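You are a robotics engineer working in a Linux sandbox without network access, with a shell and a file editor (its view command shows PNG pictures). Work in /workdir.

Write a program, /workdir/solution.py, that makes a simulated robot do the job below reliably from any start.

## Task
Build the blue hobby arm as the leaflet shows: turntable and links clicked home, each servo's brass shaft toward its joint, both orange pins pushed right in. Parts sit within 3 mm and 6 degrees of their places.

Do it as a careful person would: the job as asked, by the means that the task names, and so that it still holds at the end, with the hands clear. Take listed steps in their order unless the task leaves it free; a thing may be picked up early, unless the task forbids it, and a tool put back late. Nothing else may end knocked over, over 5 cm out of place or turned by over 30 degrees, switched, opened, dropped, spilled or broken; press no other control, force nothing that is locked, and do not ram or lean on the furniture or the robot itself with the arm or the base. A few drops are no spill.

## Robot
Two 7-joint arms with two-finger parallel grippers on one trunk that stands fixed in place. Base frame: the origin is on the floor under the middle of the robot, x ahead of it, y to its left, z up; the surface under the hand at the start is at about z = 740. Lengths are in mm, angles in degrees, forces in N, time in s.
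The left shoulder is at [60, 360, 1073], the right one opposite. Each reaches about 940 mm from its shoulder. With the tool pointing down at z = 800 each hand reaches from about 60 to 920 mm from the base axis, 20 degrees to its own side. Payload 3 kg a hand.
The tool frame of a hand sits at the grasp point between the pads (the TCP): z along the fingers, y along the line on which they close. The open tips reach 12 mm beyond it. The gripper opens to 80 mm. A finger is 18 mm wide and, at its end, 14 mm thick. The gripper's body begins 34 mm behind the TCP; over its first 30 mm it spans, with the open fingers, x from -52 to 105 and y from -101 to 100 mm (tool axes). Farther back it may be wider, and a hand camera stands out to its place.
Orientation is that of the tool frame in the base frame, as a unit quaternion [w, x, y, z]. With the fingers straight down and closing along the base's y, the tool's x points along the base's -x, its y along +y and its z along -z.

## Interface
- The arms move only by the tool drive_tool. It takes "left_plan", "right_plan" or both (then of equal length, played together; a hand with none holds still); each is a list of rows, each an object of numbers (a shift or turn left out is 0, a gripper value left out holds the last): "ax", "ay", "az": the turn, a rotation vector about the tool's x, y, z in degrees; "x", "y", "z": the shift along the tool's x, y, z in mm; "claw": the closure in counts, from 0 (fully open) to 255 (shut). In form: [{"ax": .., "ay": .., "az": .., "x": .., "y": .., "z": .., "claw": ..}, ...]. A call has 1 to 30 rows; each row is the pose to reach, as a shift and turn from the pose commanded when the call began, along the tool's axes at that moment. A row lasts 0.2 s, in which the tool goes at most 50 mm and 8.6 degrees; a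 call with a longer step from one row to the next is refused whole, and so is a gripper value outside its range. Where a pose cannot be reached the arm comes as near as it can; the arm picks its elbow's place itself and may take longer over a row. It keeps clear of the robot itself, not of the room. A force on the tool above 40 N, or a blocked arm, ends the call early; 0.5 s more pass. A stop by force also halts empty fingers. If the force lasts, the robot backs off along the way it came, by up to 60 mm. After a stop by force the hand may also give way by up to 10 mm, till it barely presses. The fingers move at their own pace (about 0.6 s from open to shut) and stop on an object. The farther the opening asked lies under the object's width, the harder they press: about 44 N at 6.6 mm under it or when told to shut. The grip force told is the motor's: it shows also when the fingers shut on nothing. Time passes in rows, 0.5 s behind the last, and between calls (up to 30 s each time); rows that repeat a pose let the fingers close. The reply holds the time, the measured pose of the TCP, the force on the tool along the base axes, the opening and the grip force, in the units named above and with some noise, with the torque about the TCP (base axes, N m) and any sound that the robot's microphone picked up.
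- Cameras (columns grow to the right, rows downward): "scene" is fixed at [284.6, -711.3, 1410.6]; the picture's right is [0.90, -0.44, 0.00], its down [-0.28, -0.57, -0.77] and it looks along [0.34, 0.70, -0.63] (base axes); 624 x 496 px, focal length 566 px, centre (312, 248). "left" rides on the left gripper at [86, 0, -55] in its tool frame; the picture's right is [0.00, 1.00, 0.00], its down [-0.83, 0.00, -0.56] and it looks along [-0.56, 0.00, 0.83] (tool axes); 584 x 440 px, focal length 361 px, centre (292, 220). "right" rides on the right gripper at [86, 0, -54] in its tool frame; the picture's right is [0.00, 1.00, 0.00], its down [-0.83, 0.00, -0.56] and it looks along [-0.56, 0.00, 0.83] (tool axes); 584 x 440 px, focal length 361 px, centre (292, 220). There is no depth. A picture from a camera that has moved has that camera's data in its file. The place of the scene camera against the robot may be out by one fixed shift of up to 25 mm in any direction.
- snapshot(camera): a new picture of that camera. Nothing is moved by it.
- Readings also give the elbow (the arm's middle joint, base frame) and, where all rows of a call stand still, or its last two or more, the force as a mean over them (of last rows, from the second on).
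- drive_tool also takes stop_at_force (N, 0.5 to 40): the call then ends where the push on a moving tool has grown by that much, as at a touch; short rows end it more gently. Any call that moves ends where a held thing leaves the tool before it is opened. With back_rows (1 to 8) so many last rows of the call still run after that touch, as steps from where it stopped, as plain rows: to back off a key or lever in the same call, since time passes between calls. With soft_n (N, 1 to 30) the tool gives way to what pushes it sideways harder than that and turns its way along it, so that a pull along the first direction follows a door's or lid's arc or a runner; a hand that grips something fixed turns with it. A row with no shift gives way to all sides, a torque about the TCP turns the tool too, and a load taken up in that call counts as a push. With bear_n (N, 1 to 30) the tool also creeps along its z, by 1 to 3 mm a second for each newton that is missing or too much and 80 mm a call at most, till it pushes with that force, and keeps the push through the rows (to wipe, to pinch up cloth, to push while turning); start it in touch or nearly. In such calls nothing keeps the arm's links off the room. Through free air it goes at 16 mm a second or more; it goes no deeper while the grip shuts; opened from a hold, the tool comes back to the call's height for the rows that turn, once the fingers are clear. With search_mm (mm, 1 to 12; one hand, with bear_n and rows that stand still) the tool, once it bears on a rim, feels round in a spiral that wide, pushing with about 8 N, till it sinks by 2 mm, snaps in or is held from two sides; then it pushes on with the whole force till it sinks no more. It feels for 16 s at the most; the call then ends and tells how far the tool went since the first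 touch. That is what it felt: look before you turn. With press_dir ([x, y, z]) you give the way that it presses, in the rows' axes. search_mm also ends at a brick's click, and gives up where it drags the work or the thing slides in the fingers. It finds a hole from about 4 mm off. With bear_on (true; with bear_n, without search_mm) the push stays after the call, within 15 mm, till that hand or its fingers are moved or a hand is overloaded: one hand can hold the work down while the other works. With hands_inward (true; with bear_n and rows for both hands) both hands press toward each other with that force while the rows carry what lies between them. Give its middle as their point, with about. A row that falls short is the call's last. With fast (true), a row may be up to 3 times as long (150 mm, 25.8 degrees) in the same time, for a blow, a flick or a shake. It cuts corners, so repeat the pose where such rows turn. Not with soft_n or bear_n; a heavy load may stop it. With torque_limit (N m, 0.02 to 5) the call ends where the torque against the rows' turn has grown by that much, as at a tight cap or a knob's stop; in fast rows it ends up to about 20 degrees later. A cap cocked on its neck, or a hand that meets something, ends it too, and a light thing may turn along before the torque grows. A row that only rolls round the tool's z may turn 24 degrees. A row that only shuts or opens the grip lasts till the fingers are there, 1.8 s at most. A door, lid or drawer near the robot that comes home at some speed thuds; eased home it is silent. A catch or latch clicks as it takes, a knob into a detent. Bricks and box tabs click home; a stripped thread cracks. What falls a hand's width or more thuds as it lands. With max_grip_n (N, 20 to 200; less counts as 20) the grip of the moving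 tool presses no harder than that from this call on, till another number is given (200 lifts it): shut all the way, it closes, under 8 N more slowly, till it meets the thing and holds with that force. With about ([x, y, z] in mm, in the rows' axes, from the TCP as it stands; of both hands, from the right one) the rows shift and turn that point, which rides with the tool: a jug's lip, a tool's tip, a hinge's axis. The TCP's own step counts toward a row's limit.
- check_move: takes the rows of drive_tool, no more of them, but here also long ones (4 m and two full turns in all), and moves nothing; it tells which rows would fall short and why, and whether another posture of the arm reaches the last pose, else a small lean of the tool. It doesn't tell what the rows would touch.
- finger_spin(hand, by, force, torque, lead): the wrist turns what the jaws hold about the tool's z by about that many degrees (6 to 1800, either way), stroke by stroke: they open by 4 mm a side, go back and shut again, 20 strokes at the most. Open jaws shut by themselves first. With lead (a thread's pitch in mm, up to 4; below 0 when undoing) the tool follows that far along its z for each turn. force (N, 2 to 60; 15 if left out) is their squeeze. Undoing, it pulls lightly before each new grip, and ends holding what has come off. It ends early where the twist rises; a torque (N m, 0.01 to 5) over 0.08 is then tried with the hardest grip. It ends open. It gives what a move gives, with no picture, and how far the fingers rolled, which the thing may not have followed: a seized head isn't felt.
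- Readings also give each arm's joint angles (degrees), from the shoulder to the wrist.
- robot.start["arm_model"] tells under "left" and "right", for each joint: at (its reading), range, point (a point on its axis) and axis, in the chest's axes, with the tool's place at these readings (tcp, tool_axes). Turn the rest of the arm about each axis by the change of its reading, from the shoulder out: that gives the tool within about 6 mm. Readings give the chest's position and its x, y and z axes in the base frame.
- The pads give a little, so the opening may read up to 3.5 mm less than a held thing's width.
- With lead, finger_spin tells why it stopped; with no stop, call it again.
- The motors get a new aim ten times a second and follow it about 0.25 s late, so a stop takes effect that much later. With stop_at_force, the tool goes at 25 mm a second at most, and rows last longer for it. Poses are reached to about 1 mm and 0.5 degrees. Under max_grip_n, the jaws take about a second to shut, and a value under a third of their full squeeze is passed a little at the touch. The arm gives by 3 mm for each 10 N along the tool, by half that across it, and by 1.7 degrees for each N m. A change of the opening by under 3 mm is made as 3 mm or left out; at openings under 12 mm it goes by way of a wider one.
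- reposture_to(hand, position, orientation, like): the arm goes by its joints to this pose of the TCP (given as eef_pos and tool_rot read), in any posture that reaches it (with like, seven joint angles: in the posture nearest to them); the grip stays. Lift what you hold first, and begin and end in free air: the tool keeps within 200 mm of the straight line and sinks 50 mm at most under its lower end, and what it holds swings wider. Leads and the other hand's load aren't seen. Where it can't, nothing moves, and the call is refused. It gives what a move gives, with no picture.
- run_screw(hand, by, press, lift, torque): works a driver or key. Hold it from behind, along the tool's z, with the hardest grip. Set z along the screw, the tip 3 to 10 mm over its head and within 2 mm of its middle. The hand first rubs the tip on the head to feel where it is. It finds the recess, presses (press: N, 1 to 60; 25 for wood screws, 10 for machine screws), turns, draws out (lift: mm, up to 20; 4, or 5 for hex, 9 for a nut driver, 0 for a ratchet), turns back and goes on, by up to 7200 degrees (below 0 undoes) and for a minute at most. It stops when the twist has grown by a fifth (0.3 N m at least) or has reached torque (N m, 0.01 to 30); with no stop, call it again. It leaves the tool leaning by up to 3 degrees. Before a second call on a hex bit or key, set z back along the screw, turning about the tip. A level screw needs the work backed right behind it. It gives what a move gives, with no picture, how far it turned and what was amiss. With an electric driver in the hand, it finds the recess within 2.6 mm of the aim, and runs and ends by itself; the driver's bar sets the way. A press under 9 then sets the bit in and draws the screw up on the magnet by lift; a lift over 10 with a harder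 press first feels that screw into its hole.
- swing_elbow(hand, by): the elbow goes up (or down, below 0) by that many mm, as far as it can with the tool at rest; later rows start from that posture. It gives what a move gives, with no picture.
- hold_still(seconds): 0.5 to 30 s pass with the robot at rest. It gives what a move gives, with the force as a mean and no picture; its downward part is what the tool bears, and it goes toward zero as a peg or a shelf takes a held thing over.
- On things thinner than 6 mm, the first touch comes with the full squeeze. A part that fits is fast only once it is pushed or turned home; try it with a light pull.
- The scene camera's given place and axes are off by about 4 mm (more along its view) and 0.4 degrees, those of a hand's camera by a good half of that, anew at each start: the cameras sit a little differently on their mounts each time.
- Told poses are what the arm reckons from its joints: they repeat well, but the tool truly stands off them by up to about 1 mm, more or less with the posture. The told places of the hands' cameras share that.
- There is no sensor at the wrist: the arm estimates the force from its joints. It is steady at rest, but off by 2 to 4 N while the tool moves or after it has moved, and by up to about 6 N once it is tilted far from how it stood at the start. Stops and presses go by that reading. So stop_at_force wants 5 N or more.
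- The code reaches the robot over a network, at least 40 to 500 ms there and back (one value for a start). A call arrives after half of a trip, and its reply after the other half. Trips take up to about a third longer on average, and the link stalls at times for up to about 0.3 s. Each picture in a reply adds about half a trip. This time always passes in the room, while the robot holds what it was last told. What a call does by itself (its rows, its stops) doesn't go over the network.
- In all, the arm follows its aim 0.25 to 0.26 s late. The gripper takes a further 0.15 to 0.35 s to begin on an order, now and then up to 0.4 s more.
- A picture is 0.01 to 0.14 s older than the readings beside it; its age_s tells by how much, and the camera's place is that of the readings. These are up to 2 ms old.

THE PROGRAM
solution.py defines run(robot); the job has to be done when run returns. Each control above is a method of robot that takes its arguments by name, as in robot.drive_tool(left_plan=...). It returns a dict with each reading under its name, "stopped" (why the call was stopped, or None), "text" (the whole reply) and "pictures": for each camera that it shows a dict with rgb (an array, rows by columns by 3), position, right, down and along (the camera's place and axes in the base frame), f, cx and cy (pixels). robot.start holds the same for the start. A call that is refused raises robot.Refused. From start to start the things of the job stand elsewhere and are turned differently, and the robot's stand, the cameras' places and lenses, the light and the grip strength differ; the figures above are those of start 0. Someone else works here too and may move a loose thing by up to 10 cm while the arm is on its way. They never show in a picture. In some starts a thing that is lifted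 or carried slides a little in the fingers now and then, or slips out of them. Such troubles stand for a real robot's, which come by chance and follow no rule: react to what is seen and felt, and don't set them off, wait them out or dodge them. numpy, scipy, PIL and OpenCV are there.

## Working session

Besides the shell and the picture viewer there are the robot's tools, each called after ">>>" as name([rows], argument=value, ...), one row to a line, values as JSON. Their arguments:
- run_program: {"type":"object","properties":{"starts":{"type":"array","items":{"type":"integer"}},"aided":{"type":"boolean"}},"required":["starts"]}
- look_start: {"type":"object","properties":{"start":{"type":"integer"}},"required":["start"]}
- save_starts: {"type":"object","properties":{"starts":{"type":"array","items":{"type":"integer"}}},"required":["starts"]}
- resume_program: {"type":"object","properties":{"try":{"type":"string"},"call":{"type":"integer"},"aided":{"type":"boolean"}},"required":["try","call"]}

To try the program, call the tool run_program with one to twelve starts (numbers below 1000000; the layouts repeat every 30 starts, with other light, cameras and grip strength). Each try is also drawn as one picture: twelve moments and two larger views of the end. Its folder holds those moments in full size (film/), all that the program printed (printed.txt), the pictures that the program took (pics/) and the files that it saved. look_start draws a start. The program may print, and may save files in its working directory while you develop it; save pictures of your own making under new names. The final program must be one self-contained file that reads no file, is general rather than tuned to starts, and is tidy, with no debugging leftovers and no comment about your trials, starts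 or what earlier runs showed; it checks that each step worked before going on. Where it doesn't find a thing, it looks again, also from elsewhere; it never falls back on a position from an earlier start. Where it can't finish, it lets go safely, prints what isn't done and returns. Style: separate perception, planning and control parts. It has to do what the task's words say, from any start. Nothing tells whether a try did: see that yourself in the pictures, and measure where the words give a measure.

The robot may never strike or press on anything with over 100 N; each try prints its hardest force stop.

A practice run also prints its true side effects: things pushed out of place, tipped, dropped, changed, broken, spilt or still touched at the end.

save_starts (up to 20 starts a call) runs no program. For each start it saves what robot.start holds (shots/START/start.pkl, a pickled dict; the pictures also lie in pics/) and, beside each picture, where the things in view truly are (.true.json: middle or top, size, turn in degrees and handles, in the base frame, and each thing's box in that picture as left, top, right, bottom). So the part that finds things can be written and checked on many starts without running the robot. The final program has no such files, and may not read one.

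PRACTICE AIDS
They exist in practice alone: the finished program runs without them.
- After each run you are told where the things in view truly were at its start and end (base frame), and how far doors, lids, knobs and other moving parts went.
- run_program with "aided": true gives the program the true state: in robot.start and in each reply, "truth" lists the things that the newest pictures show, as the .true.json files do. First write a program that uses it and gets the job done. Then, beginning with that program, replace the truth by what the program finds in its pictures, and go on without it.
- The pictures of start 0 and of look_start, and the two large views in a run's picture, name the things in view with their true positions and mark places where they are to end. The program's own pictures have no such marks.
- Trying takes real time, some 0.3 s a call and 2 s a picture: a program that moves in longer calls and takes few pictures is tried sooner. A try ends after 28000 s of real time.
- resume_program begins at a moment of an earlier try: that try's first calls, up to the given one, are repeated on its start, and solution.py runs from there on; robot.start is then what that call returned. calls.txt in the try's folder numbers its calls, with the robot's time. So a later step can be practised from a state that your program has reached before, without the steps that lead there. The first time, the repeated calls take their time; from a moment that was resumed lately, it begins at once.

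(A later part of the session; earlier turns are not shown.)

```bash
cd /workdir; wc -l src/*.py; cat src/ff_scene.py
```

```text
    19 src/a_head.py
   295 src/b_geometry.py
   325 src/c_kit.py
   178 src/d_view.py
   126 src/e_fit.py
   325 src/f_search.py
   163 src/ff_scene.py
   250 src/g_arm.py
   358 src/h_plan.py
   150 src/i_machine.py
   637 src/j_build.py
  2826 total


def spreads(millimetres, degrees):
    return np.array([millimetres] * 3 + [math.radians(degrees)] * 3)


ARM_WOBBLE, NO_WOBBLE = spreads(0.8, 0.25), spreads(0.08, 0.04)
PLAY = 2  # degrees that a part turns in a socket


def find_base(views):
    """The base, with its screws across the robot's line of sight, or None if the views do not show it plainly.
    The cameras need not be calibrated, since each view is matched by itself."""
    field = Field(views, [BLUE], [], (300, -500, TABLE), np.array([1000, 400, TABLE + 30]), 2.5)
    spots, base, most = lifted(np.vstack([(0, 0), circle(6, 6), circle(12, 10)]), 0), None, 4.5
    for _ in range(6):
        for guess in field.candidates(BASE, True)[:1]:
            field.rule_out(apply(guess, template_of(BASE).filled[0]), 45)
            matches = [max((Match(BASE, shift(guess[:3, 3] + spot) @ turn(Z, -90), [view], [], reach=6)
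                            for spot in spots), key=lambda match: match.merit) for view in views]
            merits = np.array([match.merit * match.is_sound for match in matches])
            merit = np.linalg.norm(np.sort(merits)[-2:])
            if merit > most:
                base, most = Thing(BASE, matches[merits.argmax()].pose), merit
    return base


def misplacement(step, seat, where):
    """How far a part stands out of its seat, how far it is off to the side, and by what angle it is turned."""
    kind = step.kind
    local = inverse(seat) @ where @ kind.symmetries
    local = local[angle_between(local, np.eye(4)).argmin()]
    offset = apply(local, kind.shape.centre) - kind.shape.centre
    angle = angle_between(local, np.eye(4)) if len(kind.symmetries) == 1 else np.degrees(np.arccos(min(local[2, 2], 1)))
    return -offset @ step.way, np.linalg.norm(np.cross(offset, step.way)), angle


class Scene:
    """What is known of the table: the things on it, the part that each step has built in, and the clutter."""

    EXPECTED = (LEAFLET, LEAFLET, TURNTABLE, LINK_STAND, FINGER_STAND, UPPER_ARM, FOREARM, PALM, FINGER, FINGER,
                LARGE_SERVO, SMALL_SERVO, RING, MOTOR, PIN, PIN)

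    def __init__(self, base, good):
        """A match counts as good if that share of its lines fits."""
        self.base, self.things, self.built, self.clutter, self.good = base, [base], {}, None, good

    def bodies(self, *without):
        return [thing.body for thing in self.things if thing not in without]

    def loose(self, kind=None):
        return [thing for thing in self.things
                if thing not in self.built.values() and thing.kind.sites and kind in (None, thing.kind)]

    def part(self, kind):
        return next(thing for thing in [self.base, *self.built.values()] if thing.kind is kind)

    def parent(self, step):
        return self.part(step.parent)

    def seat(self, step):
        return self.parent(step).pose @ step.seat

    def unbuild(self, step):
        """Counts the part of a step as loose again, and so those that sit on it."""
        self.built = {each: part for each, part in self.built.items()
                      if each is not step and each.parent is not step.kind}

    def places(self):
        """Where the part of each step belongs, reckoned from the base."""
        seats, places = {BASE: self.base.pose}, {}
        for step in STEPS:
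            places[step] = seats[step.kind] = seats[step.parent] @ step.seat
        return places

    def straightening(self, step):
        """The move that turns the parent of a step within the play of its own socket, till it points to the middle
        of the places of all that it carries."""
        own = next(each for each in STEPS if each.kind is step.parent)
        middles = [apply(place, each.kind.shape.centre) for each, place in self.places().items()
                   if each.parent is step.parent]
        seat = self.seat(own)
        ways = apply(inverse(seat), np.mean(middles, 0)), (inverse(seat) @ self.parent(step).pose)[:3, 0]
        aim, heading = [math.degrees(math.atan2(y, x)) for x, y, _ in ways]
        return seat @ turn(Z, np.clip(aim, -PLAY, PLAY) - heading) @ inverse(seat)

    def missing(self):
        kinds = list(self.EXPECTED)
        for thing in self.things[1:]:
            kinds.remove(thing.kind)
        return kinds

    def search(self, kind, views, area=None):
        """Adds a thing of the kind that the views show in the area, if there is one, and returns it."""
        middle = self.base.centre[:2]
        whole = middle + (((100, -950), (420, 350)) if kind is LEAFLET else ((-400, -480), (300, 290)))
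        low, high = whole if area is None else np.clip(area, *whole)
        match = locate(kind, views, self.bodies(), low, high, self.good)
        if match:
            self.things.append(Thing(kind, match.pose))
            if self.clutter:
                self.clutter.explain(self.things[-1].body)
        return match and self.things[-1]

    def map_clutter(self, views):
        middle = self.base.centre[:2]
        self.clutter = Clutter(views, self.bodies(), middle - (420, 720), middle + (320, 300))

    def review(self, thing, views):
        """Corrects the pose of a loose thing, which may also be the other way round, from close
        views. Returns the match, or None if they do not show it there."""
        kind, bodies = thing.kind, self.bodies(thing)
        twins = kind.half_turns if kind in (LARGE_SERVO, SMALL_SERVO) else []
        how = {"slack": spreads(1.2, 2), "wobble": ARM_WOBBLE}
        guesses = [thing.pose @ twin for twin in [np.eye(4), *twins]]
        guesses.append(refine(kind, thing.pose, views[-1:], bodies, **how)[0])
        best = max((Match(kind, guess, views, bodies, **how) for guess in guesses), key=lambda match: match.merit)
        if not best.is_sound:
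            return None
        thing.pose = best.pose
        return best

    def anchor(self, parent, views, bodies):
        """Corrects the views' cameras by where they show a built part."""
        slack = spreads(*{BASE: (0.02, 0.02), PALM: (0.6, 2)}.get(parent.kind, (0.6, 0.7)))
        match = Match(parent.kind, parent.pose, views, self.bodies(parent) + bodies, slack=slack, wobble=ARM_WOBBLE)
        parent.pose = match.pose
        for view in views:
            view.correct(match.pose @ inverse(match.as_seen(view)))
        return match

    def in_jaws(self, load, views, wobble):
        """Corrects where the load sits in the hand of the first view, also if it has slid. Returns the match."""
        kind, tool = load.kind, views[0].tool
        axes, lever = tool[:3, :3], apply(tool, load.centre) - tool[:3, 3]
        rates = np.block([[axes, np.cross(axes.T, lever).T], [np.zeros((3, 3)), axes]])
        slack = rates @ np.diag([2, 0.5, 2, *np.radians([1, 4, 1])]) ** 2 @ rates.T
        slides = [np.eye(4)] + [shift(x, 0, z) @ turn(Y, angle) for angle in (0, -10, 10, -22, 22)
                                for x, z in [(0, 0), *circle(6, 6)]][1:]
        best = None
        for slide in slides:
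            match = Match(kind, tool @ slide @ load.pose, views, self.bodies(), slack=slack, wobble=wobble)
            best = match if best is None or match.merit > best.merit else best
            if best.support > self.good or not best.lines:
                break
        if best.is_sound:
            load.pose = inverse(tool) @ best.as_seen(views[0])
        return best

    def standing_out(self, step, part, views):
        """Corrects the pose of a part that was put in. Returns how far it stands out of its seat, or None if the
        views do not show it in it."""
        self.anchor(self.parent(step), views, [])
        seat = self.seat(step)
        home, way = pose(part.pose[:3, :3], seat[:3, 3]), seat[:3, :3] @ step.way
        guesses = [part.pose] + [shift(-out * way) @ home for out in (0, 3, 6, 9)]
        match = max((Match(part.kind, guess, views, self.bodies(part), slack=spreads(2, 3), wobble=NO_WOBBLE)
                     for guess in guesses), key=lambda match: match.merit)
        if not match.is_sound:
            return None
        part.pose = match.pose
        out, aside, angle = misplacement(step, seat, part.pose)
        return out if aside < 2.5 and angle < (5 if out < 1 else 9) else None
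```

```bash
cd /workdir; sed -n 150,175p runs/063_start152/log.txt; echo ...; grep -v "drive [lr]" runs/063_start152/log.txt | sed -n 55,200p | cut -c1-170
```

```text
[202 608s] CREEP 6.9/0.8 [-6.6, 3.5, 21.3] snap
[203 609s]     drive l {} [711.3, 64.2, 838.3] F [0.2, 1.6, -0.7] w 0.0 
[204 610s]     drive l {} [710.9, 65.9, 865.4] F [0.3, -0.4, -2.6] w 0.0 
[210 618s] anchor base sup 0.82 [0.8, 0.84] like 0.75 n 627 wob [0.6, 0.1] [0.0, 0.0, 0.0, 0.0, -0.0, -0.0]
[210 619s] misplacement out/aside/angle [0.32 0.12 3.39]
[210 619s] CHECKPOINT
[215 626s] review large servo sup 0.76 [0.82, 0.69] like 0.85 n 473 wob [0.2, 0.1] [0.3, -0.1, -0.1, -0.3, -0.2, -0.1]
[215 626s] misplacement out/aside/angle [-36.08  82.33 100.01]
[215 628s] GRASP large servo left grip [ 0.  2. 32.] w20 tilt 1 open 34 cost 0.2+0.2 at [767.1 145.6 771.8]
[216 629s]     drive l {} [774.7, 180.4, 817.7] F [-0.9, 0.8, -1.3] w 34.0 
[218 631s] review large servo sup 0.77 [0.81, 0.69, 0.82] like 0.82 n 663 wob [0.5, 0.2, 0.4] [-0.1, -0.3, 0.1, 0.0, 0.2, 0.2]
[219 631s]     drive l {} [766.2, 144.3, 805.7] F [-1.3, 1.6, 0.5] w 34.0 
[220 632s]     drive l {'stop_at_force': 7} [767.0, 145.6, 771.6] F [0.1, 0.3, 1.2] w 34.0 
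[221 633s]     drive l {} [767.0, 145.5, 771.7] F [0.2, 0.3, 1.3] w 19.6 
[222 635s]     drive l {'stop_at_force': 15} [767.1, 145.9, 831.4] F [-0.1, 0.3, -2.1] w 19.6 
[222 635s] CHECKPOINT
[222 635s] FIT large servo left grip [ 0.  2. 32.] w20 tilt 0 open 34 cost 0.3+0.4 at [739.9  66.5 808. ]
[227 643s] anchor turntable sup 0.77 [0.79, 0.74] like 0.96 n 751 wob [0.3, 0.2] [0.1, 0.0, -0.1, 0.1, -0.0, 0.0]
[227 643s] in_jaws sup 0.75 [0.84, 0.67] like 0.80 n 327 wob [0.0, 0.0] [-0.0, 0.5, -0.4, 0.3, -0.2, 0.1]
[227 643s] misplacement out/aside/angle [33.54  0.69  0.45]
[227 643s] goal [739.5  66.7 807.9]
[228 644s]     drive l {} [739.8, 66.3, 836.7] F [0.4, -1.1, 0.4] w 19.6 
[229 645s]     drive l {} [739.0, 67.0, 832.9] F [1.0, 0.1, 0.1] w 19.6 
[230 645s]     drive l {} [738.9, 67.3, 831.8] F [1.8, 0.5, 0.4] w 19.6 
[231 646s]     drive l {} [738.9, 67.1, 830.7] F [1.0, 0.0, -0.4] w 19.6 
[232 646s]     drive l {} [739.8, 66.5, 829.5] F [1.3, 0.1, -0.7] w 19.6 
...
[159 568s] anchor base sup 0.76 [0.75, 0.78] like 0.74 n 461 wob [0.2, 0.1] [-0.0, -0.0, 0.0, 0.0, 0.0, -0.0]
[159 569s] in_jaws sup 0.71 [0.71, 0.72] like 1.00 n 999 wob [0.1, 0.1] [0.1, 0.5, 0.3, 0.1, 0.0, -0.3]
[159 569s] misplacement out/aside/angle [19.64  1.05  0.67]
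[159 569s] goal [704.9  65.  796.8]
[173 580s] CREEP 1.4/0.4 [-3.4, 1.1, 5.6] 
[183 591s] anchor base sup 0.76 [0.74, 0.81] like 0.76 n 598 wob [0.7, 0.1] [0.0, 0.0, -0.0, -0.0, -0.0, 0.0]
[183 593s] misplacement out/aside/angle [1.5  0.42 3.51]
[183 593s] PRESS turntable
[185 599s] poke left (0, array([710.3,  65.1, 835.2]))
[186 600s] anchor base sup 0.84 [0.84] like 0.95 n 183 wob [0.2] [0.0, 0.0, 0.0, -0.0, -0.0, 0.0]
[202 608s] CREEP 6.9/0.8 [-6.6, 3.5, 21.3] snap
[210 618s] anchor base sup 0.82 [0.8, 0.84] like 0.75 n 627 wob [0.6, 0.1] [0.0, 0.0, 0.0, 0.0, -0.0, -0.0]
[210 619s] misplacement out/aside/angle [0.32 0.12 3.39]
[210 619s] CHECKPOINT
[215 626s] review large servo sup 0.76 [0.82, 0.69] like 0.85 n 473 wob [0.2, 0.1] [0.3, -0.1, -0.1, -0.3, -0.2, -0.1]
[215 626s] misplacement out/aside/angle [-36.08  82.33 100.01]
[215 628s] GRASP large servo left grip [ 0.  2. 32.] w20 tilt 1 open 34 cost 0.2+0.2 at [767.1 145.6 771.8]
[218 631s] review large servo sup 0.77 [0.81, 0.69, 0.82] like 0.82 n 663 wob [0.5, 0.2, 0.4] [-0.1, -0.3, 0.1, 0.0, 0.2, 0.2]
[222 635s] CHECKPOINT
[222 635s] FIT large servo left grip [ 0.  2. 32.] w20 tilt 0 open 34 cost 0.3+0.4 at [739.9  66.5 808. ]
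[227 643s] anchor turntable sup 0.77 [0.79, 0.74] like 0.96 n 751 wob [0.3, 0.2] [0.1, 0.0, -0.1, 0.1, -0.0, 0.0]
[227 643s] in_jaws sup 0.75 [0.84, 0.67] like 0.80 n 327 wob [0.0, 0.0] [-0.0, 0.5, -0.4, 0.3, -0.2, 0.1]
[227 643s] misplacement out/aside/angle [33.54  0.69  0.45]
[227 643s] goal [739.5  66.7 807.9]
[251 658s] CREEP 0.2/0.6 [-0.1, -0.1, 0.7] 
[259 665s] anchor turntable sup 0.77 [0.78, 0.76] like 0.97 n 1236 wob [0.1, 0.2] [0.1, 0.2, 0.1, -0.1, -0.1, 0.0]
[259 666s] misplacement out/aside/angle [0.1  0.68 0.26]
[259 666s] CHECKPOINT
[263 671s] review upper arm sup 0.80 [0.82, 0.77] like 1.00 n 1173 wob [0.6, 0.5] [0.6, 0.4, -0.2, 0.3, -0.2, -0.0]
[263 671s] misplacement out/aside/angle [-85.6  142.64 123.89]
[263 690s] GRASP upper arm left grip [15.  0. 58.] w14 tilt 26 open 28 cost 0.6+0.6 at [842.7 109.1 759.4]
[267 695s] review upper arm sup 0.81 [0.82, 0.77, 0.84] like 1.00 n 1590 wob [0.3, 0.6, 0.4] [-0.3, 0.0, 0.1, -0.1, 0.1, 0.0]
[271 698s] CHECKPOINT
[271 701s] HANDOVER right grip [ 28.   0. 123.] w26 tilt 0 open 40 cost 0.2+0.5 at [705.6  37.  900. ] [495.  73. 832.]
[283 717s] in_jaws sup 0.76 [0.9, 0.7, 0.74] like 0.99 n 1441 wob [0.3, 0.6, 0.9] [-0.5, 0.4, 0.5, 0.0, -0.5, 0.1]
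[288 723s] CHECKPOINT
[288 723s] FIT upper arm right grip [ 28.   0. 123.] w26 tilt 0 open 40 cost 0.2+0.5 at [705.6  37.  900. ]
[295 739s] anchor turntable sup 0.74 [0.7, 0.8] like 1.00 n 1170 wob [0.2, 0.3] [0.0, 0.0, 0.1, -0.0, 0.0, 0.2]
[295 739s] in_jaws sup 0.76 [0.8, 0.69] like 1.00 n 741 wob [0.1, 0.1] [-0.4, -0.3, -0.2, -0.2, -0.5, -0.0]
[295 739s] misplacement out/aside/angle [59.84  0.5   0.67]
[295 739s] goal [705.7  36.5 900.3]
[342 777s] CREEP 0.3/0.2 [-0.3, 0.6, 0.7] 
[351 786s] anchor turntable sup 0.76 [0.72, 0.79] like 0.99 n 1060 wob [0.5, 0.3] [0.1, -0.1, 0.1, 0.2, 0.1, -0.2]
[351 786s] misplacement out/aside/angle [0.93 0.2  0.74]
[351 786s] PRESS upper arm
[356 791s] poke right (0, array([706.1,  36.6, 923.2]))
[357 791s] anchor turntable sup 0.68 [0.68] like 0.98 n 434 wob [0.5] [0.3, -0.1, -0.0, -0.1, -0.1, -0.0]
[375 800s] CREEP 5.9/1.3 [-3.3, -3.2, 19.8] snap
[385 810s] anchor turntable sup 0.73 [0.71, 0.76] like 0.99 n 1087 wob [0.3, 0.4] [-0.2, 0.0, 0.1, 0.0, 0.0, -0.0]
[385 811s] misplacement out/aside/angle [-0.17  0.31  0.39]
[385 811s] CHECKPOINT
[392 818s] review joint pin sup 0.84 [0.84, 0.83] like 0.99 n 264 wob [0.3, 0.2] [0.1, 0.1, 0.0, 0.2, 0.0, -0.1]
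[392 818s] misplacement out/aside/angle [ 56.7  102.83  11.1 ]
[392 818s] GRASP joint pin left grip [-10.   0. -12.] w16 tilt 15 open 30 cost 0.4+0.5 at [629.2 -28.1 758.3]
[400 822s] review joint pin sup 0.85 [0.84, 0.83, 0.87] like 0.99 n 391 wob [0.5, 0.1, 0.3] [-0.0, -0.2, -0.2, 0.1, -0.0, -0.1]
[404 825s] CHECKPOINT
[404 825s] FIT joint pin left grip [-10.   0. -12.] w16 tilt 47 open 30 cost 1.1+0.7 at [673.5  69.9 813.8]
[410 833s] anchor turntable sup 0.83 [0.86, 0.82] like 0.94 n 623 wob [0.4, 0.1] [-0.2, -0.0, -0.0, 0.1, -0.0, -0.1]
[410 833s] in_jaws sup 0.74 [0.78, 0.7] like 0.86 n 145 wob [0.0, 0.0] [0.3, 0.5, -0.4, 0.3, 0.2, -0.1]
[410 833s] misplacement out/aside/angle [34.27  0.29  0.26]
[410 833s] goal [674.   69.5 813.9]
[436 849s] CREEP -1.1/0.3 [-1.4, -0.2, 0.3] 
[444 856s] anchor turntable sup 0.74 [0.77, 0.71] like 0.98 n 986 wob [0.1, 0.1] [-0.0, 0.0, -0.1, 0.0, 0.1, 0.2]
[444 857s] misplacement out/aside/angle [5.31 0.87 3.8 ]
[444 857s] PRESS joint pin
[451 863s] poke right (54, array([655.6,  62. , 806. ]))
[452 863s] anchor turntable sup 0.86 [0.86] like 0.97 n 407 wob [0.3] [0.2, 0.1, -0.1, -0.0, -0.0, 0.0]
[463 868s] CREEP 0.2/0.6 [-0.3, 0.4, -0.9] 
[474 881s] anchor turntable sup 0.69 [0.67, 0.72] like 0.98 n 943 wob [0.1, 0.3] [-0.1, -0.2, -0.0, 0.0, -0.1, -0.1]
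[474 881s] misplacement out/aside/angle [0.33 0.36 3.51]
[474 882s] CHECKPOINT
[481 890s] review forearm sup 0.82 [0.8, 0.86] like 0.98 n 960 wob [0.2, 0.3] [0.3, 0.1, 0.3, 0.1, -0.5, -0.1]
[481 890s] misplacement out/aside/angle [-134.44  177.89   83.57]
[481 918s] GRASP forearm right grip [-0. 10.  4.] w21 ROUGH tilt 28 open 35 cost 0.7+0.4 at [865.9 -71.2 760.2]
[484 924s] review forearm sup 0.82 [0.79, 0.86, 0.81] like 0.97 n 1279 wob [0.1, 0.3, 0.1] [0.1, 0.1, -0.2, 0.1, 0.1, -0.0]
[488 928s] LAY DOWN
[493 936s] CHECKPOINT
[500 944s] search forearm (array([-275., -108.,   -4.]), array([0.02, 1.  , 0.  ]))
[500 944s] CHECKPOINT
[504 951s] review forearm sup 0.76 [0.7, 0.82] like 0.97 n 964 wob [0.4, 0.4] [0.0, 0.2, -0.0, 0.1, 0.1, 0.0]
[504 951s] misplacement out/aside/angle [-136.79  266.43  160.69]
[504 972s] GRASP forearm left grip [ 0.  7. 10.] w20 tilt 1 open 34 cost 0.8+1.7 at [460.  -88.4 753.6]
[510 978s] review forearm sup 0.79 [0.7, 0.83, 0.85] like 0.97 n 1428 wob [0.4, 0.5, 0.5] [0.0, 0.4, -0.2, 0.1, -0.2, 0.1]
[514 982s] CHECKPOINT
[514 985s] HANDOVER right grip [55.  0. 35.] w14 tilt 0 open 28 cost 0.1+0.2 at [710.  -18.2 901.1] [471.  13. 905.]
[523 996s] in_jaws sup 0.77 [0.77, 0.78, 0.77] like 0.97 n 916 wob [0.3, 0.6, 0.5] [-0.6, 0.2, 0.2, 0.1, 1.2, -0.5]
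[528 1001s] CHECKPOINT
[528 1001s] FIT forearm right grip [55.  0. 35.] w14 tilt 0 open 28 cost 0.1+0.2 at [710.  -18.2 901.1]
[536 1011s] anchor upper arm sup 0.76 [0.75, 0.77] like 1.00 n 431 wob [0.3, 0.1] [-0.1, -0.1, -0.1, 0.1, 0.1, -0.1]
[536 1012s] in_jaws sup 0.73 [0.77, 0.69] like 1.00 n 420 wob [0.0, 0.0] [1.0, -0.3, 0.1, -0.1, 0.5, -0.2]
[536 1012s] misplacement out/aside/angle [59.34  1.61  0.98]
[536 1012s] goal [709.5 -17.5 900.8]
[539 1018s] poke left (60, array([720. ,  99.8, 789.7]))
[587 1074s] CREEP -0.4/0.2 [-2.0, -0.3, -1.3] 
[597 1088s] anchor upper arm sup 0.77 [0.76, 0.79] like 0.99 n 940 wob [0.3, 0.5] [-0.1, 0.1, -0.1, 0.0, -0.0, -0.2]
[597 1088s] misplacement out/aside/angle [1.33 0.6  0.94]
[597 1088s] PRESS forearm
[602 1096s] poke right (15, array([709.4,   3.9, 918.1]))
[603 1097s] anchor upper arm sup 0.73 [0.73] like 1.00 n 234 wob [0.2] [0.1, -0.1, -0.1, 0.1, -0.3, 0.2]
[606 1104s] poke left (60, array([720. ,  99.8, 789.7]))
[623 1126s] CREEP 6.6/0.3 [-3.9, -2.3, 17.2] snap
[633 1138s] anchor upper arm sup 0.76 [0.76, 0.75] like 0.98 n 952 wob [0.3, 0.4] [-0.0, -0.0, -0.0, -0.2, 0.3, -0.2]
[633 1139s] misplacement out/aside/angle [0.1  0.47 0.79]
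[633 1139s] CHECKPOINT
[640 1145s] review joint pin sup 0.77 [0.75, 0.78] like 1.00 n 291 wob [0.1, 0.1] [0.0, 0.4, -0.2, -0.2, -0.1, 0.1]
[640 1145s] misplacement out/aside/angle [116.06 147.6   26.32]
[640 1146s] GRASP joint pin right grip [-11.   0. -10.] w16 tilt 0 open 30 cost 0.1+0.3 at [570.3   4.7 758.2]
[647 1150s] review joint pin sup 0.79 [0.74, 0.78, 0.84] like 0.99 n 436 wob [0.5, 0.3, 0.5] [-0.2, -0.3, -0.3, 0.1, -0.1, -0.1]
[651 1154s] CHECKPOINT
[651 1154s] FIT joint pin right grip [-11.   0. -10.] w16 tilt 0 open 30 cost 0.7+0.2 at [677.3  34.8 904.8]
[655 1158s] anchor upper arm sup 0.76 [0.79, 0.75] like 0.94 n 332 wob [0.4, 0.4] [0.1, 0.0, -0.0, 0.1, -0.2, 0.1]
[655 1158s] in_jaws sup 0.88 [0.94, 0.7] like 0.82 n 99 wob [0.0, 0.0] [-0.7, -0.3, -0.2, 0.1, 0.7, -0.1]
[655 1158s] misplacement out/aside/angle [33.25  0.58  0.95]
[655 1158s] goal [676.4  34.2 904. ]
[659 1167s] poke left (60, array([736.7,  97.1, 789.8]))
[685 1198s] CREEP 0.1/0.4 [-0.1, 0.0, -0.2] 
[695 1209s] anchor upper arm sup 0.78 [0.78, 0.77] like 0.99 n 903 wob [0.2, 0.6] [-0.1, -0.3, 0.2, -0.0, -0.0, 0.1]
[695 1210s] misplacement out/aside/angle [6.3  0.73 3.53]
[695 1210s] PRESS joint pin
[699 1214s] poke right (90, array([659.3,  32.9, 892.2]))
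[700 1215s] anchor upper arm sup 0.75 [0.75] like 1.00 n 282 wob [0.5] [0.2, 0.3, 0.1, 0.0, -0.3, 0.1]
[703 1220s] poke left (60, array([720. ,  99.8, 789.7]))
[718 1234s] CREEP 0.2/0.3 [-2.4, -2.4, 2.7] 
[728 1243s] anchor upper arm sup 0.76 [0.76, 0.76] like 0.97 n 915 wob [0.2, 0.3] [-0.2, -0.1, -0.0, -0.1, 0.2, -0.1]
[728 1244s] misplacement out/aside/angle [0.36 0.38 3.1 ]
[728 1244s] CHECKPOINT
[732 1248s] review small servo sup 0.75 [0.73, 0.76] like 0.76 n 246 wob [0.1, 0.2] [0.4, -0.2, 0.4, -33.6, -176.2, -1.6]
[732 1248s] misplacement out/aside/angle [-134.45  209.62   75.74]
[732 1251s] GRASP small servo right grip [ 0.  1. 23.] w12 tilt 0 open 26 cost 0.1+0.2 at [524.6  27.9 763.6]
[738 1254s] review small servo sup 0.76 [0.72, 0.75, 0.79] like 0.78 n 410 wob [0.2, 0.2, 0.5] [-0.1, 0.2, -0.1, -0.2, 0.3, 0.2]
[742 1257s] CHECKPOINT
[742 1257s] FIT small servo right grip [ 0.  1. 23.] w12 tilt 0 open 26 cost 0.3+0.8 at [735.   38.3 899.4]
[748 1263s] anchor upper arm sup 0.77 [0.8, 0.74] like 0.97 n 616 wob [0.4, 0.3] [0.0, 0.1, -0.0, 0.0, 0.1, -0.0]
[748 1263s] in_jaws sup 0.68 [0.75, 0.58] like 0.40 n 224 wob [0.0, 0.0] [0.3, -0.3, -0.1, -0.1, -0.5, -0.2]
[748 1263s] misplacement out/aside/angle [35.25  0.59  0.62]
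[748 1263s] goal [735.   38.3 898.6]
[748 1266s] poke left None
[751 1272s] poke left (75, array([695. , 103.8, 787.7]))
[778 1300s] CREEP 0.3/0.2 [-1.4, 0.7, 1.1] 
[789 1311s] anchor upper arm sup 0.77 [0.78, 0.76] like 0.95 n 950 wob [0.2, 0.4] [-0.1, -0.1, 0.1, -0.1, 0.1, -0.1]
[789 1311s] misplacement out/aside/angle [0.18 0.3  1.66]
[789 1311s] CHECKPOINT
[796 1317s] review gripper palm sup 0.73 [0.73, 0.73] like 0.79 n 1070 wob [0.2, 0.1] [-0.3, 0.1, -0.1, 0.2, 0.2, -0.0]
[796 1317s] misplacement out/aside/angle [-150.24  275.78   91.21]
[796 1320s] GRASP gripper palm right grip [ 2.  0. 40.] w11.6 tilt 15 open 26 cost 0.4+0.3 at [ 542.6 -277.6  779. ]
[799 1322s] review gripper palm sup 0.72 [0.73, 0.72, 0.71] like 0.73 n 1673 wob [0.2, 0.1, 0.1] [-0.0, -0.0, -0.0, 0.0, -0.1, 0.0]
```

```bash
cd /workdir; cat src/j_build.py
```

```text
# Camera places (x, y, heading, dip) high over the table: the first in the robot's frame, the others from the base.
FIRST_LOOKS = {"right": [(340, -240, 0, 56), (400, -300, 40, 56), (540, -360, 75, 56)],
               "left": [(340, -40, 0, 56), (400, 300, -40, 56), (540, 360, -75, 56)]}
SURVEY = {"right": [(-130, -215, 0, 62), (-120, -480, 0, 56), (-60, -330, -45, 56), (-150, -535, 90, 56),
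                    (70, -495, 90, 56), (100, -175, 135, 56), (30, -275, 180, 64), (-70, -75, -90, 60)],
          "left": [(-330, 225, -45, 56), (-110, 105, 0, 62), (-110, 385, -90, 56), (70, 285, -90, 56),
                   (50, 45, 180, 64), (-10, -75, 90, 60)]}
SURVEY_HEIGHT = TABLE + 370
BASE_LOOKS = [(0, 56, 260), (60, 50, 280), (140, 65, 240), (-70, 56, 260)]


def unseen_space(far):
    """What the arms keep out of till they have seen the table: all that is low, and the leaflet's side."""
    solids = box((0, 1300), 2000, (TABLE, TABLE + 135), OTHER) + box((far, 1300), 2000, (TABLE, TABLE + 265), OTHER)
    return Space([(Shape(solids), np.eye(4))])


class Observer:
    """Moves the arms through free air and looks at the scene."""

    def __init__(self, robot):
        self.machine = Machine(robot)
        self.planner = Planner(self.machine.arms)
        self.scene, self.unseen = None, unseen_space(800)
        self.holder = self.load = self.grip = None
        self.last_seen = {}

    def space(self, *without):
        return self.unseen or Space(self.scene.bodies(*without), self.scene.clutter)

    @property
    def held(self):
        """The load as a thing in the room."""
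        return Thing(self.load.kind, self.machine.tool(self.holder) @ self.load.pose)

    @property
    def doubt(self):
        """How far the load may swing out of its place if it turns between the pads."""
        reach = np.linalg.norm(self.load.probes[:, ::2], axis=1).max()
        return max(0.3 * reach, 25 * self.grip.is_rough)

    def mover(self, hand, *without):
        machine, idle = self.machine, other(hand)
        space = self.space(*without).beside(machine.arms[idle], machine.joints(idle), machine.opening(idle))
        mover = Mover(machine.arms[hand], space.plus(self.held.body) if self.holder == idle else space,
                      machine.joints(hand), machine.opening(hand))
        if self.holder == hand:
            mover.load, mover.doubt = self.load, self.doubt
        return mover

    def helper(self, hand, tools, *without):
        """A mover for the other hand that keeps clear of this hand at some poses near its own."""
        mover, arm = self.mover(other(hand), *without), self.machine.arms[hand]
        for posture in arm.solve(np.array(tools), self.machine.joints(hand), ease=False, margin=3)[0]:
            mover.space = mover.space.beside(arm, posture, min(self.machine.opening(hand) + 14, 80))
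        return mover

    def travel(self, hand, tool, joints):
        if not self.machine.travel(self.mover(hand), tool, joints, insist=True):
            raise Trouble(f"the {hand} arm has no free way")

    def try_travel(self, hand, tool, insist=False):
        """Goes to a pose in any posture; returns whether it could."""
        mover = self.mover(hand)
        (joints,), (cost,) = mover.postures(tool[None])
        return cost < np.inf and mover.room(tool[None])[0] > 5 and self.machine.travel(mover, tool, joints, insist)

    def try_parking(self, hand, insist=False):
        aside = pose(DOWNWARD, (330, 580 * SIDE[hand], 1130))
        return np.linalg.norm((self.machine.tool(hand) - aside)[:3, 3]) < 20 or self.try_travel(hand, aside, insist)

    def park(self, hand):
        """Takes an arm to its own side; if the other is in the way, that goes first."""
        if not self.try_parking(hand):
            self.try_parking(other(hand))
            if not self.try_parking(hand, insist=True):
                raise Trouble(f"the {hand} arm cannot get out of the way")

    def view(self, hand):
        machine, idle = self.machine, other(hand)
        screen = hand_shape(round(machine.opening(idle))), machine.tool(idle)
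        return View(machine.picture(hand), machine.rigs[hand], machine.opening(hand), [screen])

    def views_from(self, hand, looks):
        """Views from those of some camera places (eye, heading, dip) that the hand can get to."""
        self.park(other(hand))
        mount = self.machine.rigs[hand].mount
        return [self.view(hand) for look in looks if self.try_travel(hand, look_pose(mount, *look))]

    def high_views(self, hand, origin, places):
        return self.views_from(hand, [((origin[0] + x, origin[1] + y, SURVEY_HEIGHT), heading, dip)
                                      for x, y, heading, dip in places])

    def look_at(self, mover, points, distance, unlike=()):
        """Takes a hand to where its camera sees some points well; returns whether it could."""
        hand = mover.arm.hand
        lookouts = self.planner.lookouts(mover, self.machine.rigs[hand].mount, points, distance, unlike)
        return any(self.machine.travel(self.mover(hand), tool, joints) for tool, joints in lookouts[:6])

    def close_views(self, points, count, distance, unlike=()):
        """So many views of some points from different sides, by the nearer hand or else by the other."""
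        views, nearer = [], HANDS[int(points[:, 1].mean() < 0)]
        for hand in (nearer, other(nearer)):
            while len(views) < count:
                self.park(other(hand))
                if not self.look_at(self.mover(hand), points, distance, [view.eye for view in [*unlike, *views]]):
                    break
                views.append(self.view(hand))
        return views

    def survey(self):
        """Finds the base, calibrates the cameras on it, and finds all else on the table."""
        views, base = [], None
        for places in zip(*FIRST_LOOKS.values()):
            if not base:
                for hand, place in zip(FIRST_LOOKS, places):
                    views += self.high_views(hand, (0, 0), [place])
                for rig in self.machine.rigs.values():
                    rig.wood = wood_colour([view.rgb for view in views if view.rig is rig])
                base = find_base(views)
        if not base:
            raise Trouble("the base is nowhere to be seen")
        self.unseen = unseen_space(base.centre[0] + 180)
        for hand in HANDS:
            views += self.high_views(hand, base.centre, SURVEY[hand])
            aims = [(-SIDE[hand] * heading, dip, far) for heading, dip, far in BASE_LOOKS]
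            views += self.views_from(hand, [(base.centre - far * sight(heading, dip), heading, dip)
                                            for heading, dip, far in aims])
        support = calibrate(base, views)
        if support < 0.5:
            raise Trouble("the cameras do not agree on the base")
        self.scene = Scene(base, 0.78 * support)
        for kind in self.scene.missing():
            self.scene.search(kind, views)
        self.scene.map_clutter(views)
        self.unseen = None

    def find(self, kind, near):
        """Looks for a thing: first round a place, then everywhere."""
        views = self.close_views(lifted(circle(70, 12) + near[:2], TABLE + 10), 3, 300)
        if self.scene.search(kind, views, near[:2] + np.array([[-170], [170]])):
            return
        for hand in HANDS:
            views += self.high_views(hand, self.scene.base.centre, SURVEY[hand])
        if not self.scene.search(kind, views):
            raise Trouble(f"the {kind.name} is nowhere to be seen")

    def forget(self, thing):
        """Takes a thing out of the scene, to be looked for again."""
        self.scene.things.remove(thing)
        self.last_seen[thing.kind] = thing.centre

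    def review(self, thing, views):
        """Corrects the pose of a loose thing, which the last of some views must show; returns the match."""
        match = self.scene.review(thing, views)
        if not match or not match.fits(views[-1]):
            self.forget(thing)
            raise Trouble(f"the {thing.kind.name} is not where it was")
        return match

    def inspect(self, thing):
        """Takes a close look at a loose thing from two sides, and returns the views."""
        views = self.close_views(thing.probes, 2, 110 + 1.2 * thing.kind.shape.radius)
        if views:
            self.review(thing, views)
        return views


class Handler(Observer):
    """Picks things up, passes them on and lays them down. The load's pose is in the frame of the holder's tool."""

    @contextmanager
    def attempt(self, tool):
        """Has the planner shun a pose of the tool if what is done there fails."""
        try:
            yield
        except Trouble:
            self.planner.failed.append(tool)
            raise

    def take(self, hand, kind, grip):
        self.holder, self.load = hand, Thing(kind, inverse(grip.tool))
        self.grip = Grip(grip.tool, grip.width, is_rough=grip.is_rough)

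    def check_load(self):
        """Notices if the load has slipped out, or has turned so that the jaws have another opening."""
        if not self.load:
            return
        if self.machine.was_stopped or not self.grip.explains(self.machine.opening(self.holder)):
            self.machine.set_opening(self.holder, 0)
        opening, held = self.machine.opening(self.holder), self.held
        if opening < EMPTY_JAWS:
            self.last_seen[held.kind] = held.centre
            self.holder = self.load = self.grip = None
            raise Trouble(f"the {held.kind.name} slipped out")
        if not self.grip.explains(opening):
            self.grip = Grip(self.grip.tool, max(self.grip.width, opening + 2), is_rough=True)
            raise Trouble(f"the {held.kind.name} has turned in the jaws")

    def see_load(self, views, wobble):
        """Corrects where the load sits in the jaws; the first view is the holder's. Returns the match."""
        before, match = self.load.pose, self.scene.in_jaws(self.load, views, wobble)
        self.grip = Grip(inverse(self.load.pose), self.grip.width, is_rough=not match.is_sound)
        if not match.is_sound or self.load.kind.apart(before, self.load.pose) > 4:
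            raise Trouble(f"the {self.load.kind.name} has slid in the jaws")
        return match

    def close_on(self, hand, grip, goal, retreat, opening):
        """Takes open jaws to a pose and shuts them. If they do not hold the thing as they should, they go back."""
        machine = self.machine
        machine.glide(hand, slid(goal, 0.6 * retreat))
        if machine.feel(hand, goal) < 2.5:
            machine.set_opening(hand, 0)
            if grip.explains(machine.opening(hand)):
                return
            machine.set_opening(hand, opening)
        machine.glide(hand, slid(goal, retreat))
        raise Trouble("the jaws missed")

    def grasp(self, thing, pick, views):
        """Picks a thing up."""
        machine, hand, planned = self.machine, pick.arm.hand, thing.pose
        self.park(other(hand))
        machine.set_opening(hand, pick.opening)
        with self.attempt(pick.tool):
            self.travel(hand, slid(pick.tool, pick.retreat), pick.joints)
            view = self.view(hand)
            match, on_thing = self.review(thing, views + [view]), inverse(planned) @ pick.tool
        room = self.space().hand_room((thing.pose @ on_thing)[None], pick.opening)[0]
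        if room < -0.6 or thing.kind.apart(planned, thing.pose) > 6:
            raise Trouble(f"the {thing.kind.name} lies otherwise than it seemed")
        with self.attempt(pick.tool):
            self.close_on(hand, pick.grip, match.as_seen(view) @ on_thing, pick.retreat, pick.opening)
        self.scene.things.remove(thing)
        self.take(hand, thing.kind, pick.grip)
        down = machine.tool(hand)
        is_up = any(machine.feel(hand, slid(down, pick.lift), 15, 0) < 5 for _ in range(2))
        self.check_load()
        if not is_up:
            machine.feel(hand, down, 5)
            self.forget(self.release(pick))
            raise Trouble(f"the {thing.kind.name} does not come free")

    def draw_back(self, hand, offset):
        """Draws open jaws off a thing; if they catch on it, they open wider."""
        machine = self.machine
        goal = slid(machine.tool(hand), offset)
        if machine.feel(hand, goal, 12, 4) > 15:
            machine.set_opening(hand, min(machine.opening(hand) + 12, 80))
            if machine.feel(hand, goal, 12, 4) > 15:
                raise Trouble(f"the {hand} hand is caught")

    def release(self, access):
        """Lets go of the load, draws the hand back, and returns the part as a thing of the scene."""
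        machine, hand, thing = self.machine, self.holder, self.held
        machine.set_opening(hand, access.opening)
        self.scene.things.append(thing)
        self.holder = self.load = self.grip = None
        self.draw_back(hand, access.retreat)
        return thing

    def lay_down(self):
        """Lays the load on a bare spot."""
        hand, grip = self.holder, self.grip
        layings = self.planner.layings(self.space(), self.held, [grip], [hand], self.scene.base)
        laying = best_of(layings) or min(layings, key=lambda laying: laying.cost, default=None)
        if not laying:
            raise Trouble(f"there is no place for the {self.load.kind.name}")
        self.park(other(hand))
        with self.attempt(laying.tool):
            self.travel(hand, slid(laying.tool, (30 + 1.6 * self.doubt) * Z), laying.joints)
        self.check_load()
        short = self.machine.feel(hand, laying.tool, 5)
        thing = self.release(laying)
        if grip.is_rough or short > 4 or not thing.kind.rests_firmly(thing.pose[2, :3]):
            self.forget(thing)

    def hand_over(self, handover):
        """Passes the load to the other hand, which first has a look at it from the side."""
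        machine, giver, taker, grip = self.machine, self.holder, other(self.holder), handover.taker.grip
        opening, ready = grip.opening(Handover.SPARE), handover.where @ grip.tool @ shift(-Access.RETREAT * Z)
        with self.attempt(handover.taker.tool):
            self.park(taker)
            self.travel(giver, handover.where @ self.grip.tool, handover.postures[0])
            self.check_load()
            machine.set_opening(taker, opening)
            eyes = [machine.eye(giver), (ready @ machine.rigs[taker].mount)[:3, 3]]
            views = [self.view(taker)] if self.look_at(self.mover(taker), self.held.probes, 170, eyes) else []
            self.travel(taker, ready, handover.postures[1])
            self.check_load()
            views = [self.view(giver), *views, self.view(taker)]
            goal = self.see_load(views, ARM_WOBBLE).as_seen(views[-1]) @ grip.tool
            self.close_on(taker, grip, goal, -Access.RETREAT * goal[:3, 2], opening)
        machine.set_opening(giver, self.grip.opening(Handover.SPARE))
        self.take(taker, self.load.kind, grip)
< truncated lines 298-338 >
...ngle < 2:
                break
            machine.glide(hand, slid(goal, fitting.lift), 4)
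        return goal

    def poke(self, hand, touches, way):
        """Brings shut jaws to just before the first of some touches that they can get to. Returns the tool's pose
        at the touch, or None."""
        if touches:
            self.machine.set_opening(hand, 0)
        return next((tool for _, tool, joints in touches
                     if self.machine.travel(self.mover(hand), slid(tool, -30 * way), joints)), None)

    @contextmanager
    def steadied(self, step, hand, tools):
        """While a hand works high on the arm, at some poses, the other holds the turntable down if it can."""
        machine, helper, touch = self.machine, other(hand), None
        for spots in HOLD_DOWN_SPOTS if step.levers else ():
            turntable = self.scene.part(TURNTABLE)
            touches = self.planner.touches(self.helper(hand, tools, turntable), turntable, spots, -Z, 0)
            touch = self.poke(helper, touches, -Z)
            if touch is not None:
                machine.glide(helper, slid(touch, 3 * Z), 5)
                machine.lean(helper, 22)
                break
        try:
            yield
        finally:
            if touch is not None:
                machine.glide(helper, slid(touch, 38 * Z), 5)

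    def insert(self, step, fitting, goal):
        """Slides the load, which is lined up, into its seat. Where it meets a rim, it tries a little to the side."""
        machine, hand, way = self.machine, self.holder, -unit(fitting.lift)
        for before in (4, 8):
            machine.glide(hand, slid(goal, fitting.lift + before * way), 2)
        unloaded, ends = machine.force(hand), slid(goal, SEARCH @ self.scene.seat(step)[:3, :3].T)
        for is_retry, end in enumerate(ends):
            if is_retry:
                machine.nudge(hand, across((end - machine.tool(hand))[:3, 3], way) - 5 * way)
            self.check_load()
            machine.creep(hand, end, way, step.touch, unloaded)
            if (goal - machine.tool(hand))[:3, 3] @ way < 2.6:
                return
        machine.glide(hand, slid(goal, fitting.lift), 5)
        raise Trouble(f"the {step.kind.name} does not go in")

    def straighten(self, step):
        """Steers the parent by the load, which is in its socket, till the camera shows it pointing as it should."""
        machine, hand, scene = self.machine, self.holder, self.scene
        goal = scene.straightening(step) @ machine.tool(hand)
        for _ in range(3):
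            machine.glide(hand, goal, 0.5)
            scene.anchor(scene.parent(step), [self.view(hand)], [self.held.body])
            rest = across((scene.straightening(step) @ scene.seat(step) - scene.seat(step))[:3, 3], Z)
            if np.linalg.norm(rest) < 0.8 or machine.popped:
                return
            goal = slid(goal, min(np.linalg.norm(rest), 1.2) * unit(rest))

    def fit(self, step, fitting):
        """Puts the load into its seat, and returns it as a thing of the scene."""
        machine, hand = self.machine, self.holder
        self.park(other(hand))
        with self.attempt(fitting.tool):
            self.travel(hand, slid(fitting.tool, fitting.lift), fitting.joints)
        self.check_load()
        tools = [fitting.tool, slid(fitting.tool, fitting.retreat)]
        eye, points = machine.eye(hand), self.joint_points(step, self.held)
        level_eye = points.mean(0) + across(eye - points.mean(0), unit(fitting.lift))
        watched = self.look_at(self.helper(hand, tools), points, 170, [eye, level_eye])
        self.check_load()
        goal = self.line_up(step, fitting, [hand, other(hand)][:1 + watched])
        with self.steadied(step, hand, tools):
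            self.insert(step, fitting, goal)
            self.check_load()
            if step.parent is PALM:
                self.straighten(step)
            return self.release(fitting)

    def reach_for(self, step, part, way, depth):
        """Brings the better placed hand to just before a part's button; returns it and its pose at the touch."""
        movers = {hand: Mover(arm, self.space(part), arm.home, 0) for hand, arm in self.machine.arms.items()}
        touches = {hand: self.planner.touches(movers[hand], part, step.button[None], way, depth) for hand in HANDS}
        costs = {hand: step.cost(hand) + touches[hand][0][0] for hand in HANDS if touches[hand]}
        for hand in sorted(costs, key=costs.get):
            self.park(other(hand))
            touch = self.poke(hand, touches[hand], way)
            if touch is not None:
                return hand, touch
        return None, None

    def press(self, step, part, force):
        """Pushes a part with the fingertips: with a force till it snaps in, or with none just as far as its seat.
        Returns whether it snapped."""
        machine, seat = self.machine, self.scene.seat(step)
        way = seat[:3, :3] @ step.way
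        out = (seat - part.pose)[:3, 3] @ way
        hand, touch = self.reach_for(step, part, way, out)
        if not hand:
            return False
        view = self.view(hand)
        self.scene.anchor(self.scene.parent(step), [view], [])
        touch = machine.tool(hand) @ inverse(view.tool) @ touch
        with self.steadied(step, hand, [touch]):
            for before in (14, 8, 3):
                machine.glide(hand, slid(touch, -before * way), 4)
            end = slid(touch, (out + (6 if force else -0.2 * step.levers)) * way)
            gone, snapped = machine.creep(hand, end, way, force or step.touch, machine.force(hand))
            machine.nudge(hand, -gone)
            machine.glide(hand, slid(touch, -30 * way), 6)
        return snapped

    def click_again(self):
        """After a catch was heard to let go, presses each one home from the bottom up, and begins anew if another
        lets go meanwhile. The turntable's is reached through its servo."""
        machine, built = self.machine, self.scene.built
        turntable, servo, *links = [step for step in STEPS if step.click or step.kind is LARGE_SERVO]
        for _ in range(4):
            waiting = [servo if servo in built else turntable, *links] * machine.popped
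            machine.popped = False
            for step in waiting:
                if step in built and not machine.popped:
                    self.press(step.laden(), built[step], step.click or turntable.click)

    def measure(self, step, part):
        """How far a part that was put in stands out of its seat, with all earlier catches home."""
        self.click_again()
        earlier = []
        for _ in range(2):
            earlier = self.close_views(self.joint_points(step, part), 2, 170, earlier)
            out = self.scene.standing_out(step, part, earlier)
            if out is not None:
                return out
        raise Trouble(f"the {step.kind.name} is not in its seat")

    def finish(self, step, part, tolerance):
        """Checks a part that was put in, and presses it till it is home."""
        is_fast = not step.click
        for more in (0, 4, 4):
            if self.measure(step, part) < tolerance and is_fast:
                return
            is_fast |= self.press(step, part, step.click and step.click + more)
        if self.measure(step, part) > (1.6 if is_fast else 0.7):
            raise Trouble(f"the {step.kind.name} is not home")

    def recheck(self):
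        """Checks again the parts that no catch holds. One that is not home has to be fitted anew."""
        built = self.scene.built
        for step in [step for step in built if not step.click and step.parent is not BASE]:
            try:
                self.finish(step, built[step], 1.6)
            except Trouble:
                self.scene.unbuild(step)
                raise


class Builder(Fitter):
    """Goes through the leaflet's steps."""

    def __init__(self, robot):
        super().__init__(robot)
        self.in_the_way, self.is_done = [], False

    @property
    def steps_left(self):
        return [step for step in STEPS if not self.scene or step not in self.scene.built]

    @property
    def meeting_spot(self):
        return np.array([self.scene.base.centre[0] - 220, 0, TABLE + 150])

    def deliver(self, step):
        """Puts the load in, or else passes it to the other hand, or else lays it down."""
        space, seat, planner = self.space(), self.scene.seat(step), self.planner
        fitting = best_of(planner.fittings(space, step, seat, [self.grip], [self.holder]))
        if fitting:
            part = self.fit(step, fitting)
            self.finish(step, part, 1.1)
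            return self.scene.built.update({step: part})
        holding = Access(self.machine.arms[self.holder], space, self.load, self.grip, Z, None, 0)
        holding.extra = 0
        takers = planner.fittings(space, step, seat, grips_of(step.kind), [other(self.holder)])
        handover = best_of(handovers([holding], takers, self.meeting_spot))
        return self.hand_over(handover) if handover else self.lay_down()

    def best_pick(self, space, step, seat, picks):
        """The pick that leads to a fitting at the least cost, by itself or through a handover, or None."""
        direct = self.planner.direct(space, step, seat, picks)
        options = [(direct.cost + direct.extra, direct.chosen[0])] if direct else []
        if picks and (not direct or options[0][0] > 7):
            takers = self.planner.fittings(space, step, seat, grips_of(step.kind))
            handover = best_of(handovers(picks, takers, self.meeting_spot))
            options += [(handover.cost + handover.extra + 1, handover.giver)] if handover else []
        return min(options, key=lambda option: option[0], default=(0, None))[1]

    def make_room(self, point, wanted):
        """Sets aside a loose thing near a point, other than the one that is wanted."""
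        nearness = {thing: np.linalg.norm(thing.probes - point, axis=1).min() for thing in self.scene.loose()}
        for thing in sorted(nearness, key=nearness.get):
            if thing is not wanted and nearness[thing] < 150 and self.set_aside(thing, self.inspect(thing)):
                return
        raise Trouble(f"there is no room to work on the {wanted.kind.name}")

    def fetch(self, step):
        """Picks up the part for a step; where that cannot lead to its seat, moves it or what is in the way."""
        seat = self.scene.seat(step)
        if not self.scene.loose(step.kind):
            return self.find(step.kind, seat[:3, 3])
        thing = min(self.scene.loose(step.kind), key=lambda thing: np.linalg.norm(thing.centre - seat[:3, 3]))
        views, space = self.inspect(thing), self.space(thing)
        out, aside, _ = misplacement(step, seat, thing.pose)
        is_in = aside < 6 and out < step.depth
        lift = -(seat[:3, :3] @ step.way) * (step.depth + 15) if is_in else 60 * Z
        pick = self.best_pick(space, step, seat, self.planner.picks(space, thing, lift))
        if pick:
            self.grasp(thing, pick, views)
        elif not best_of(self.planner.fittings(space, step, seat, grips_of(step.kind))):
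            self.make_room(seat[:3, 3], thing)
        elif not self.set_aside(thing, views):
            self.make_room(thing.centre, thing)

    def access_cost(self, step, seat, thing, space, later):
        """What it costs to get a part from a space to its seat in a later one."""
        picks = self.planner.picks(space, thing)
        plan = self.planner.direct(later, step, seat, picks) or best_of(picks)
        return plan.cost + plan.extra + 5 * isinstance(plan, Access) if plan else np.inf

    def crowded(self):
        """The loose parts that lie on the base, or will be hard to get at once the arm stands beside them."""
        base, waiting, standing, found = self.scene.base, self.scene.loose(), [], []
        for step, seat in self.scene.places().items():
            distances = {thing: np.linalg.norm((thing.probes - base.centre)[:, :2], axis=1).min()
                         for thing in waiting if thing.kind is step.kind}
            thing = min(distances, key=distances.get, default=None)
            if thing and standing and distances[thing] < 190:
                space = self.space(thing, *set(self.scene.loose()) - set(waiting))
                later = space.plus(*standing)
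                costs = [self.access_cost(step, seat, thing, each, later) for each in (space, later)]
                found += [thing] * bool(distances[thing] < 50 or costs[1] > costs[0] + 1)
            waiting = [each for each in waiting if each is not thing]
            standing.append((step.kind.shape, seat))
        return found

    def advance(self, step):
        """Does the next thing that leads on to a step or, with none left, to the end."""
        self.check_load()
        if self.load:
            is_ready = step and self.load.kind is step.kind and not self.grip.is_rough and not self.machine.popped
            self.deliver(step) if is_ready else self.lay_down()
        elif self.machine.popped:
            self.click_again()
            self.recheck()
        elif self.last_seen:
            self.find(*self.last_seen.popitem())
        elif self.in_the_way:
            thing = self.in_the_way[0]
            if thing not in self.scene.things or not self.set_aside(thing, self.inspect(thing)):
                del self.in_the_way[0]
        elif step:
            self.fetch(step)
        else:
            self.recheck()
            self.is_done = not self.machine.popped

    def build(self):
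        self.survey()
        self.in_the_way = self.crowded()
        self.assemble()

    def assemble(self):
        tries = Counter({STEPS[0]: -4 * len(self.in_the_way)})
        while not self.is_done:
            step = next(iter(self.steps_left), None)
            tries[step] += 1
            if tries[step] > (24 if step else 5):
                raise Trouble(f"the {step.kind.name} could not be fitted" if step else "the last check fails")
            try:
                self.advance(step)
            except Trouble as trouble:
                print(f"Trying again: {trouble}.")

    def withdraw(self):
        """Lays down what is still held, and takes both hands clear and back to where they began."""
        actions = [self.lay_down] * bool(self.load) + [partial(self.park, hand) for hand in 2 * HANDS]
        for action in actions + [partial(self.try_travel, hand, arm.tool) for hand, arm in self.machine.arms.items()]:
            try:
                action()
            except Trouble as trouble:
                print(f"While withdrawing: {trouble}.")


def run(robot):
    builder = Builder(robot)
    try:
        builder.build()
        print("The arm is built.")
    except Exception as trouble:
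        parts = ", ".join(step.kind.name for step in builder.steps_left)
        print(f"Not done: {trouble}. Still to be fitted: {parts or 'nothing'}.")
    builder.withdraw()
```

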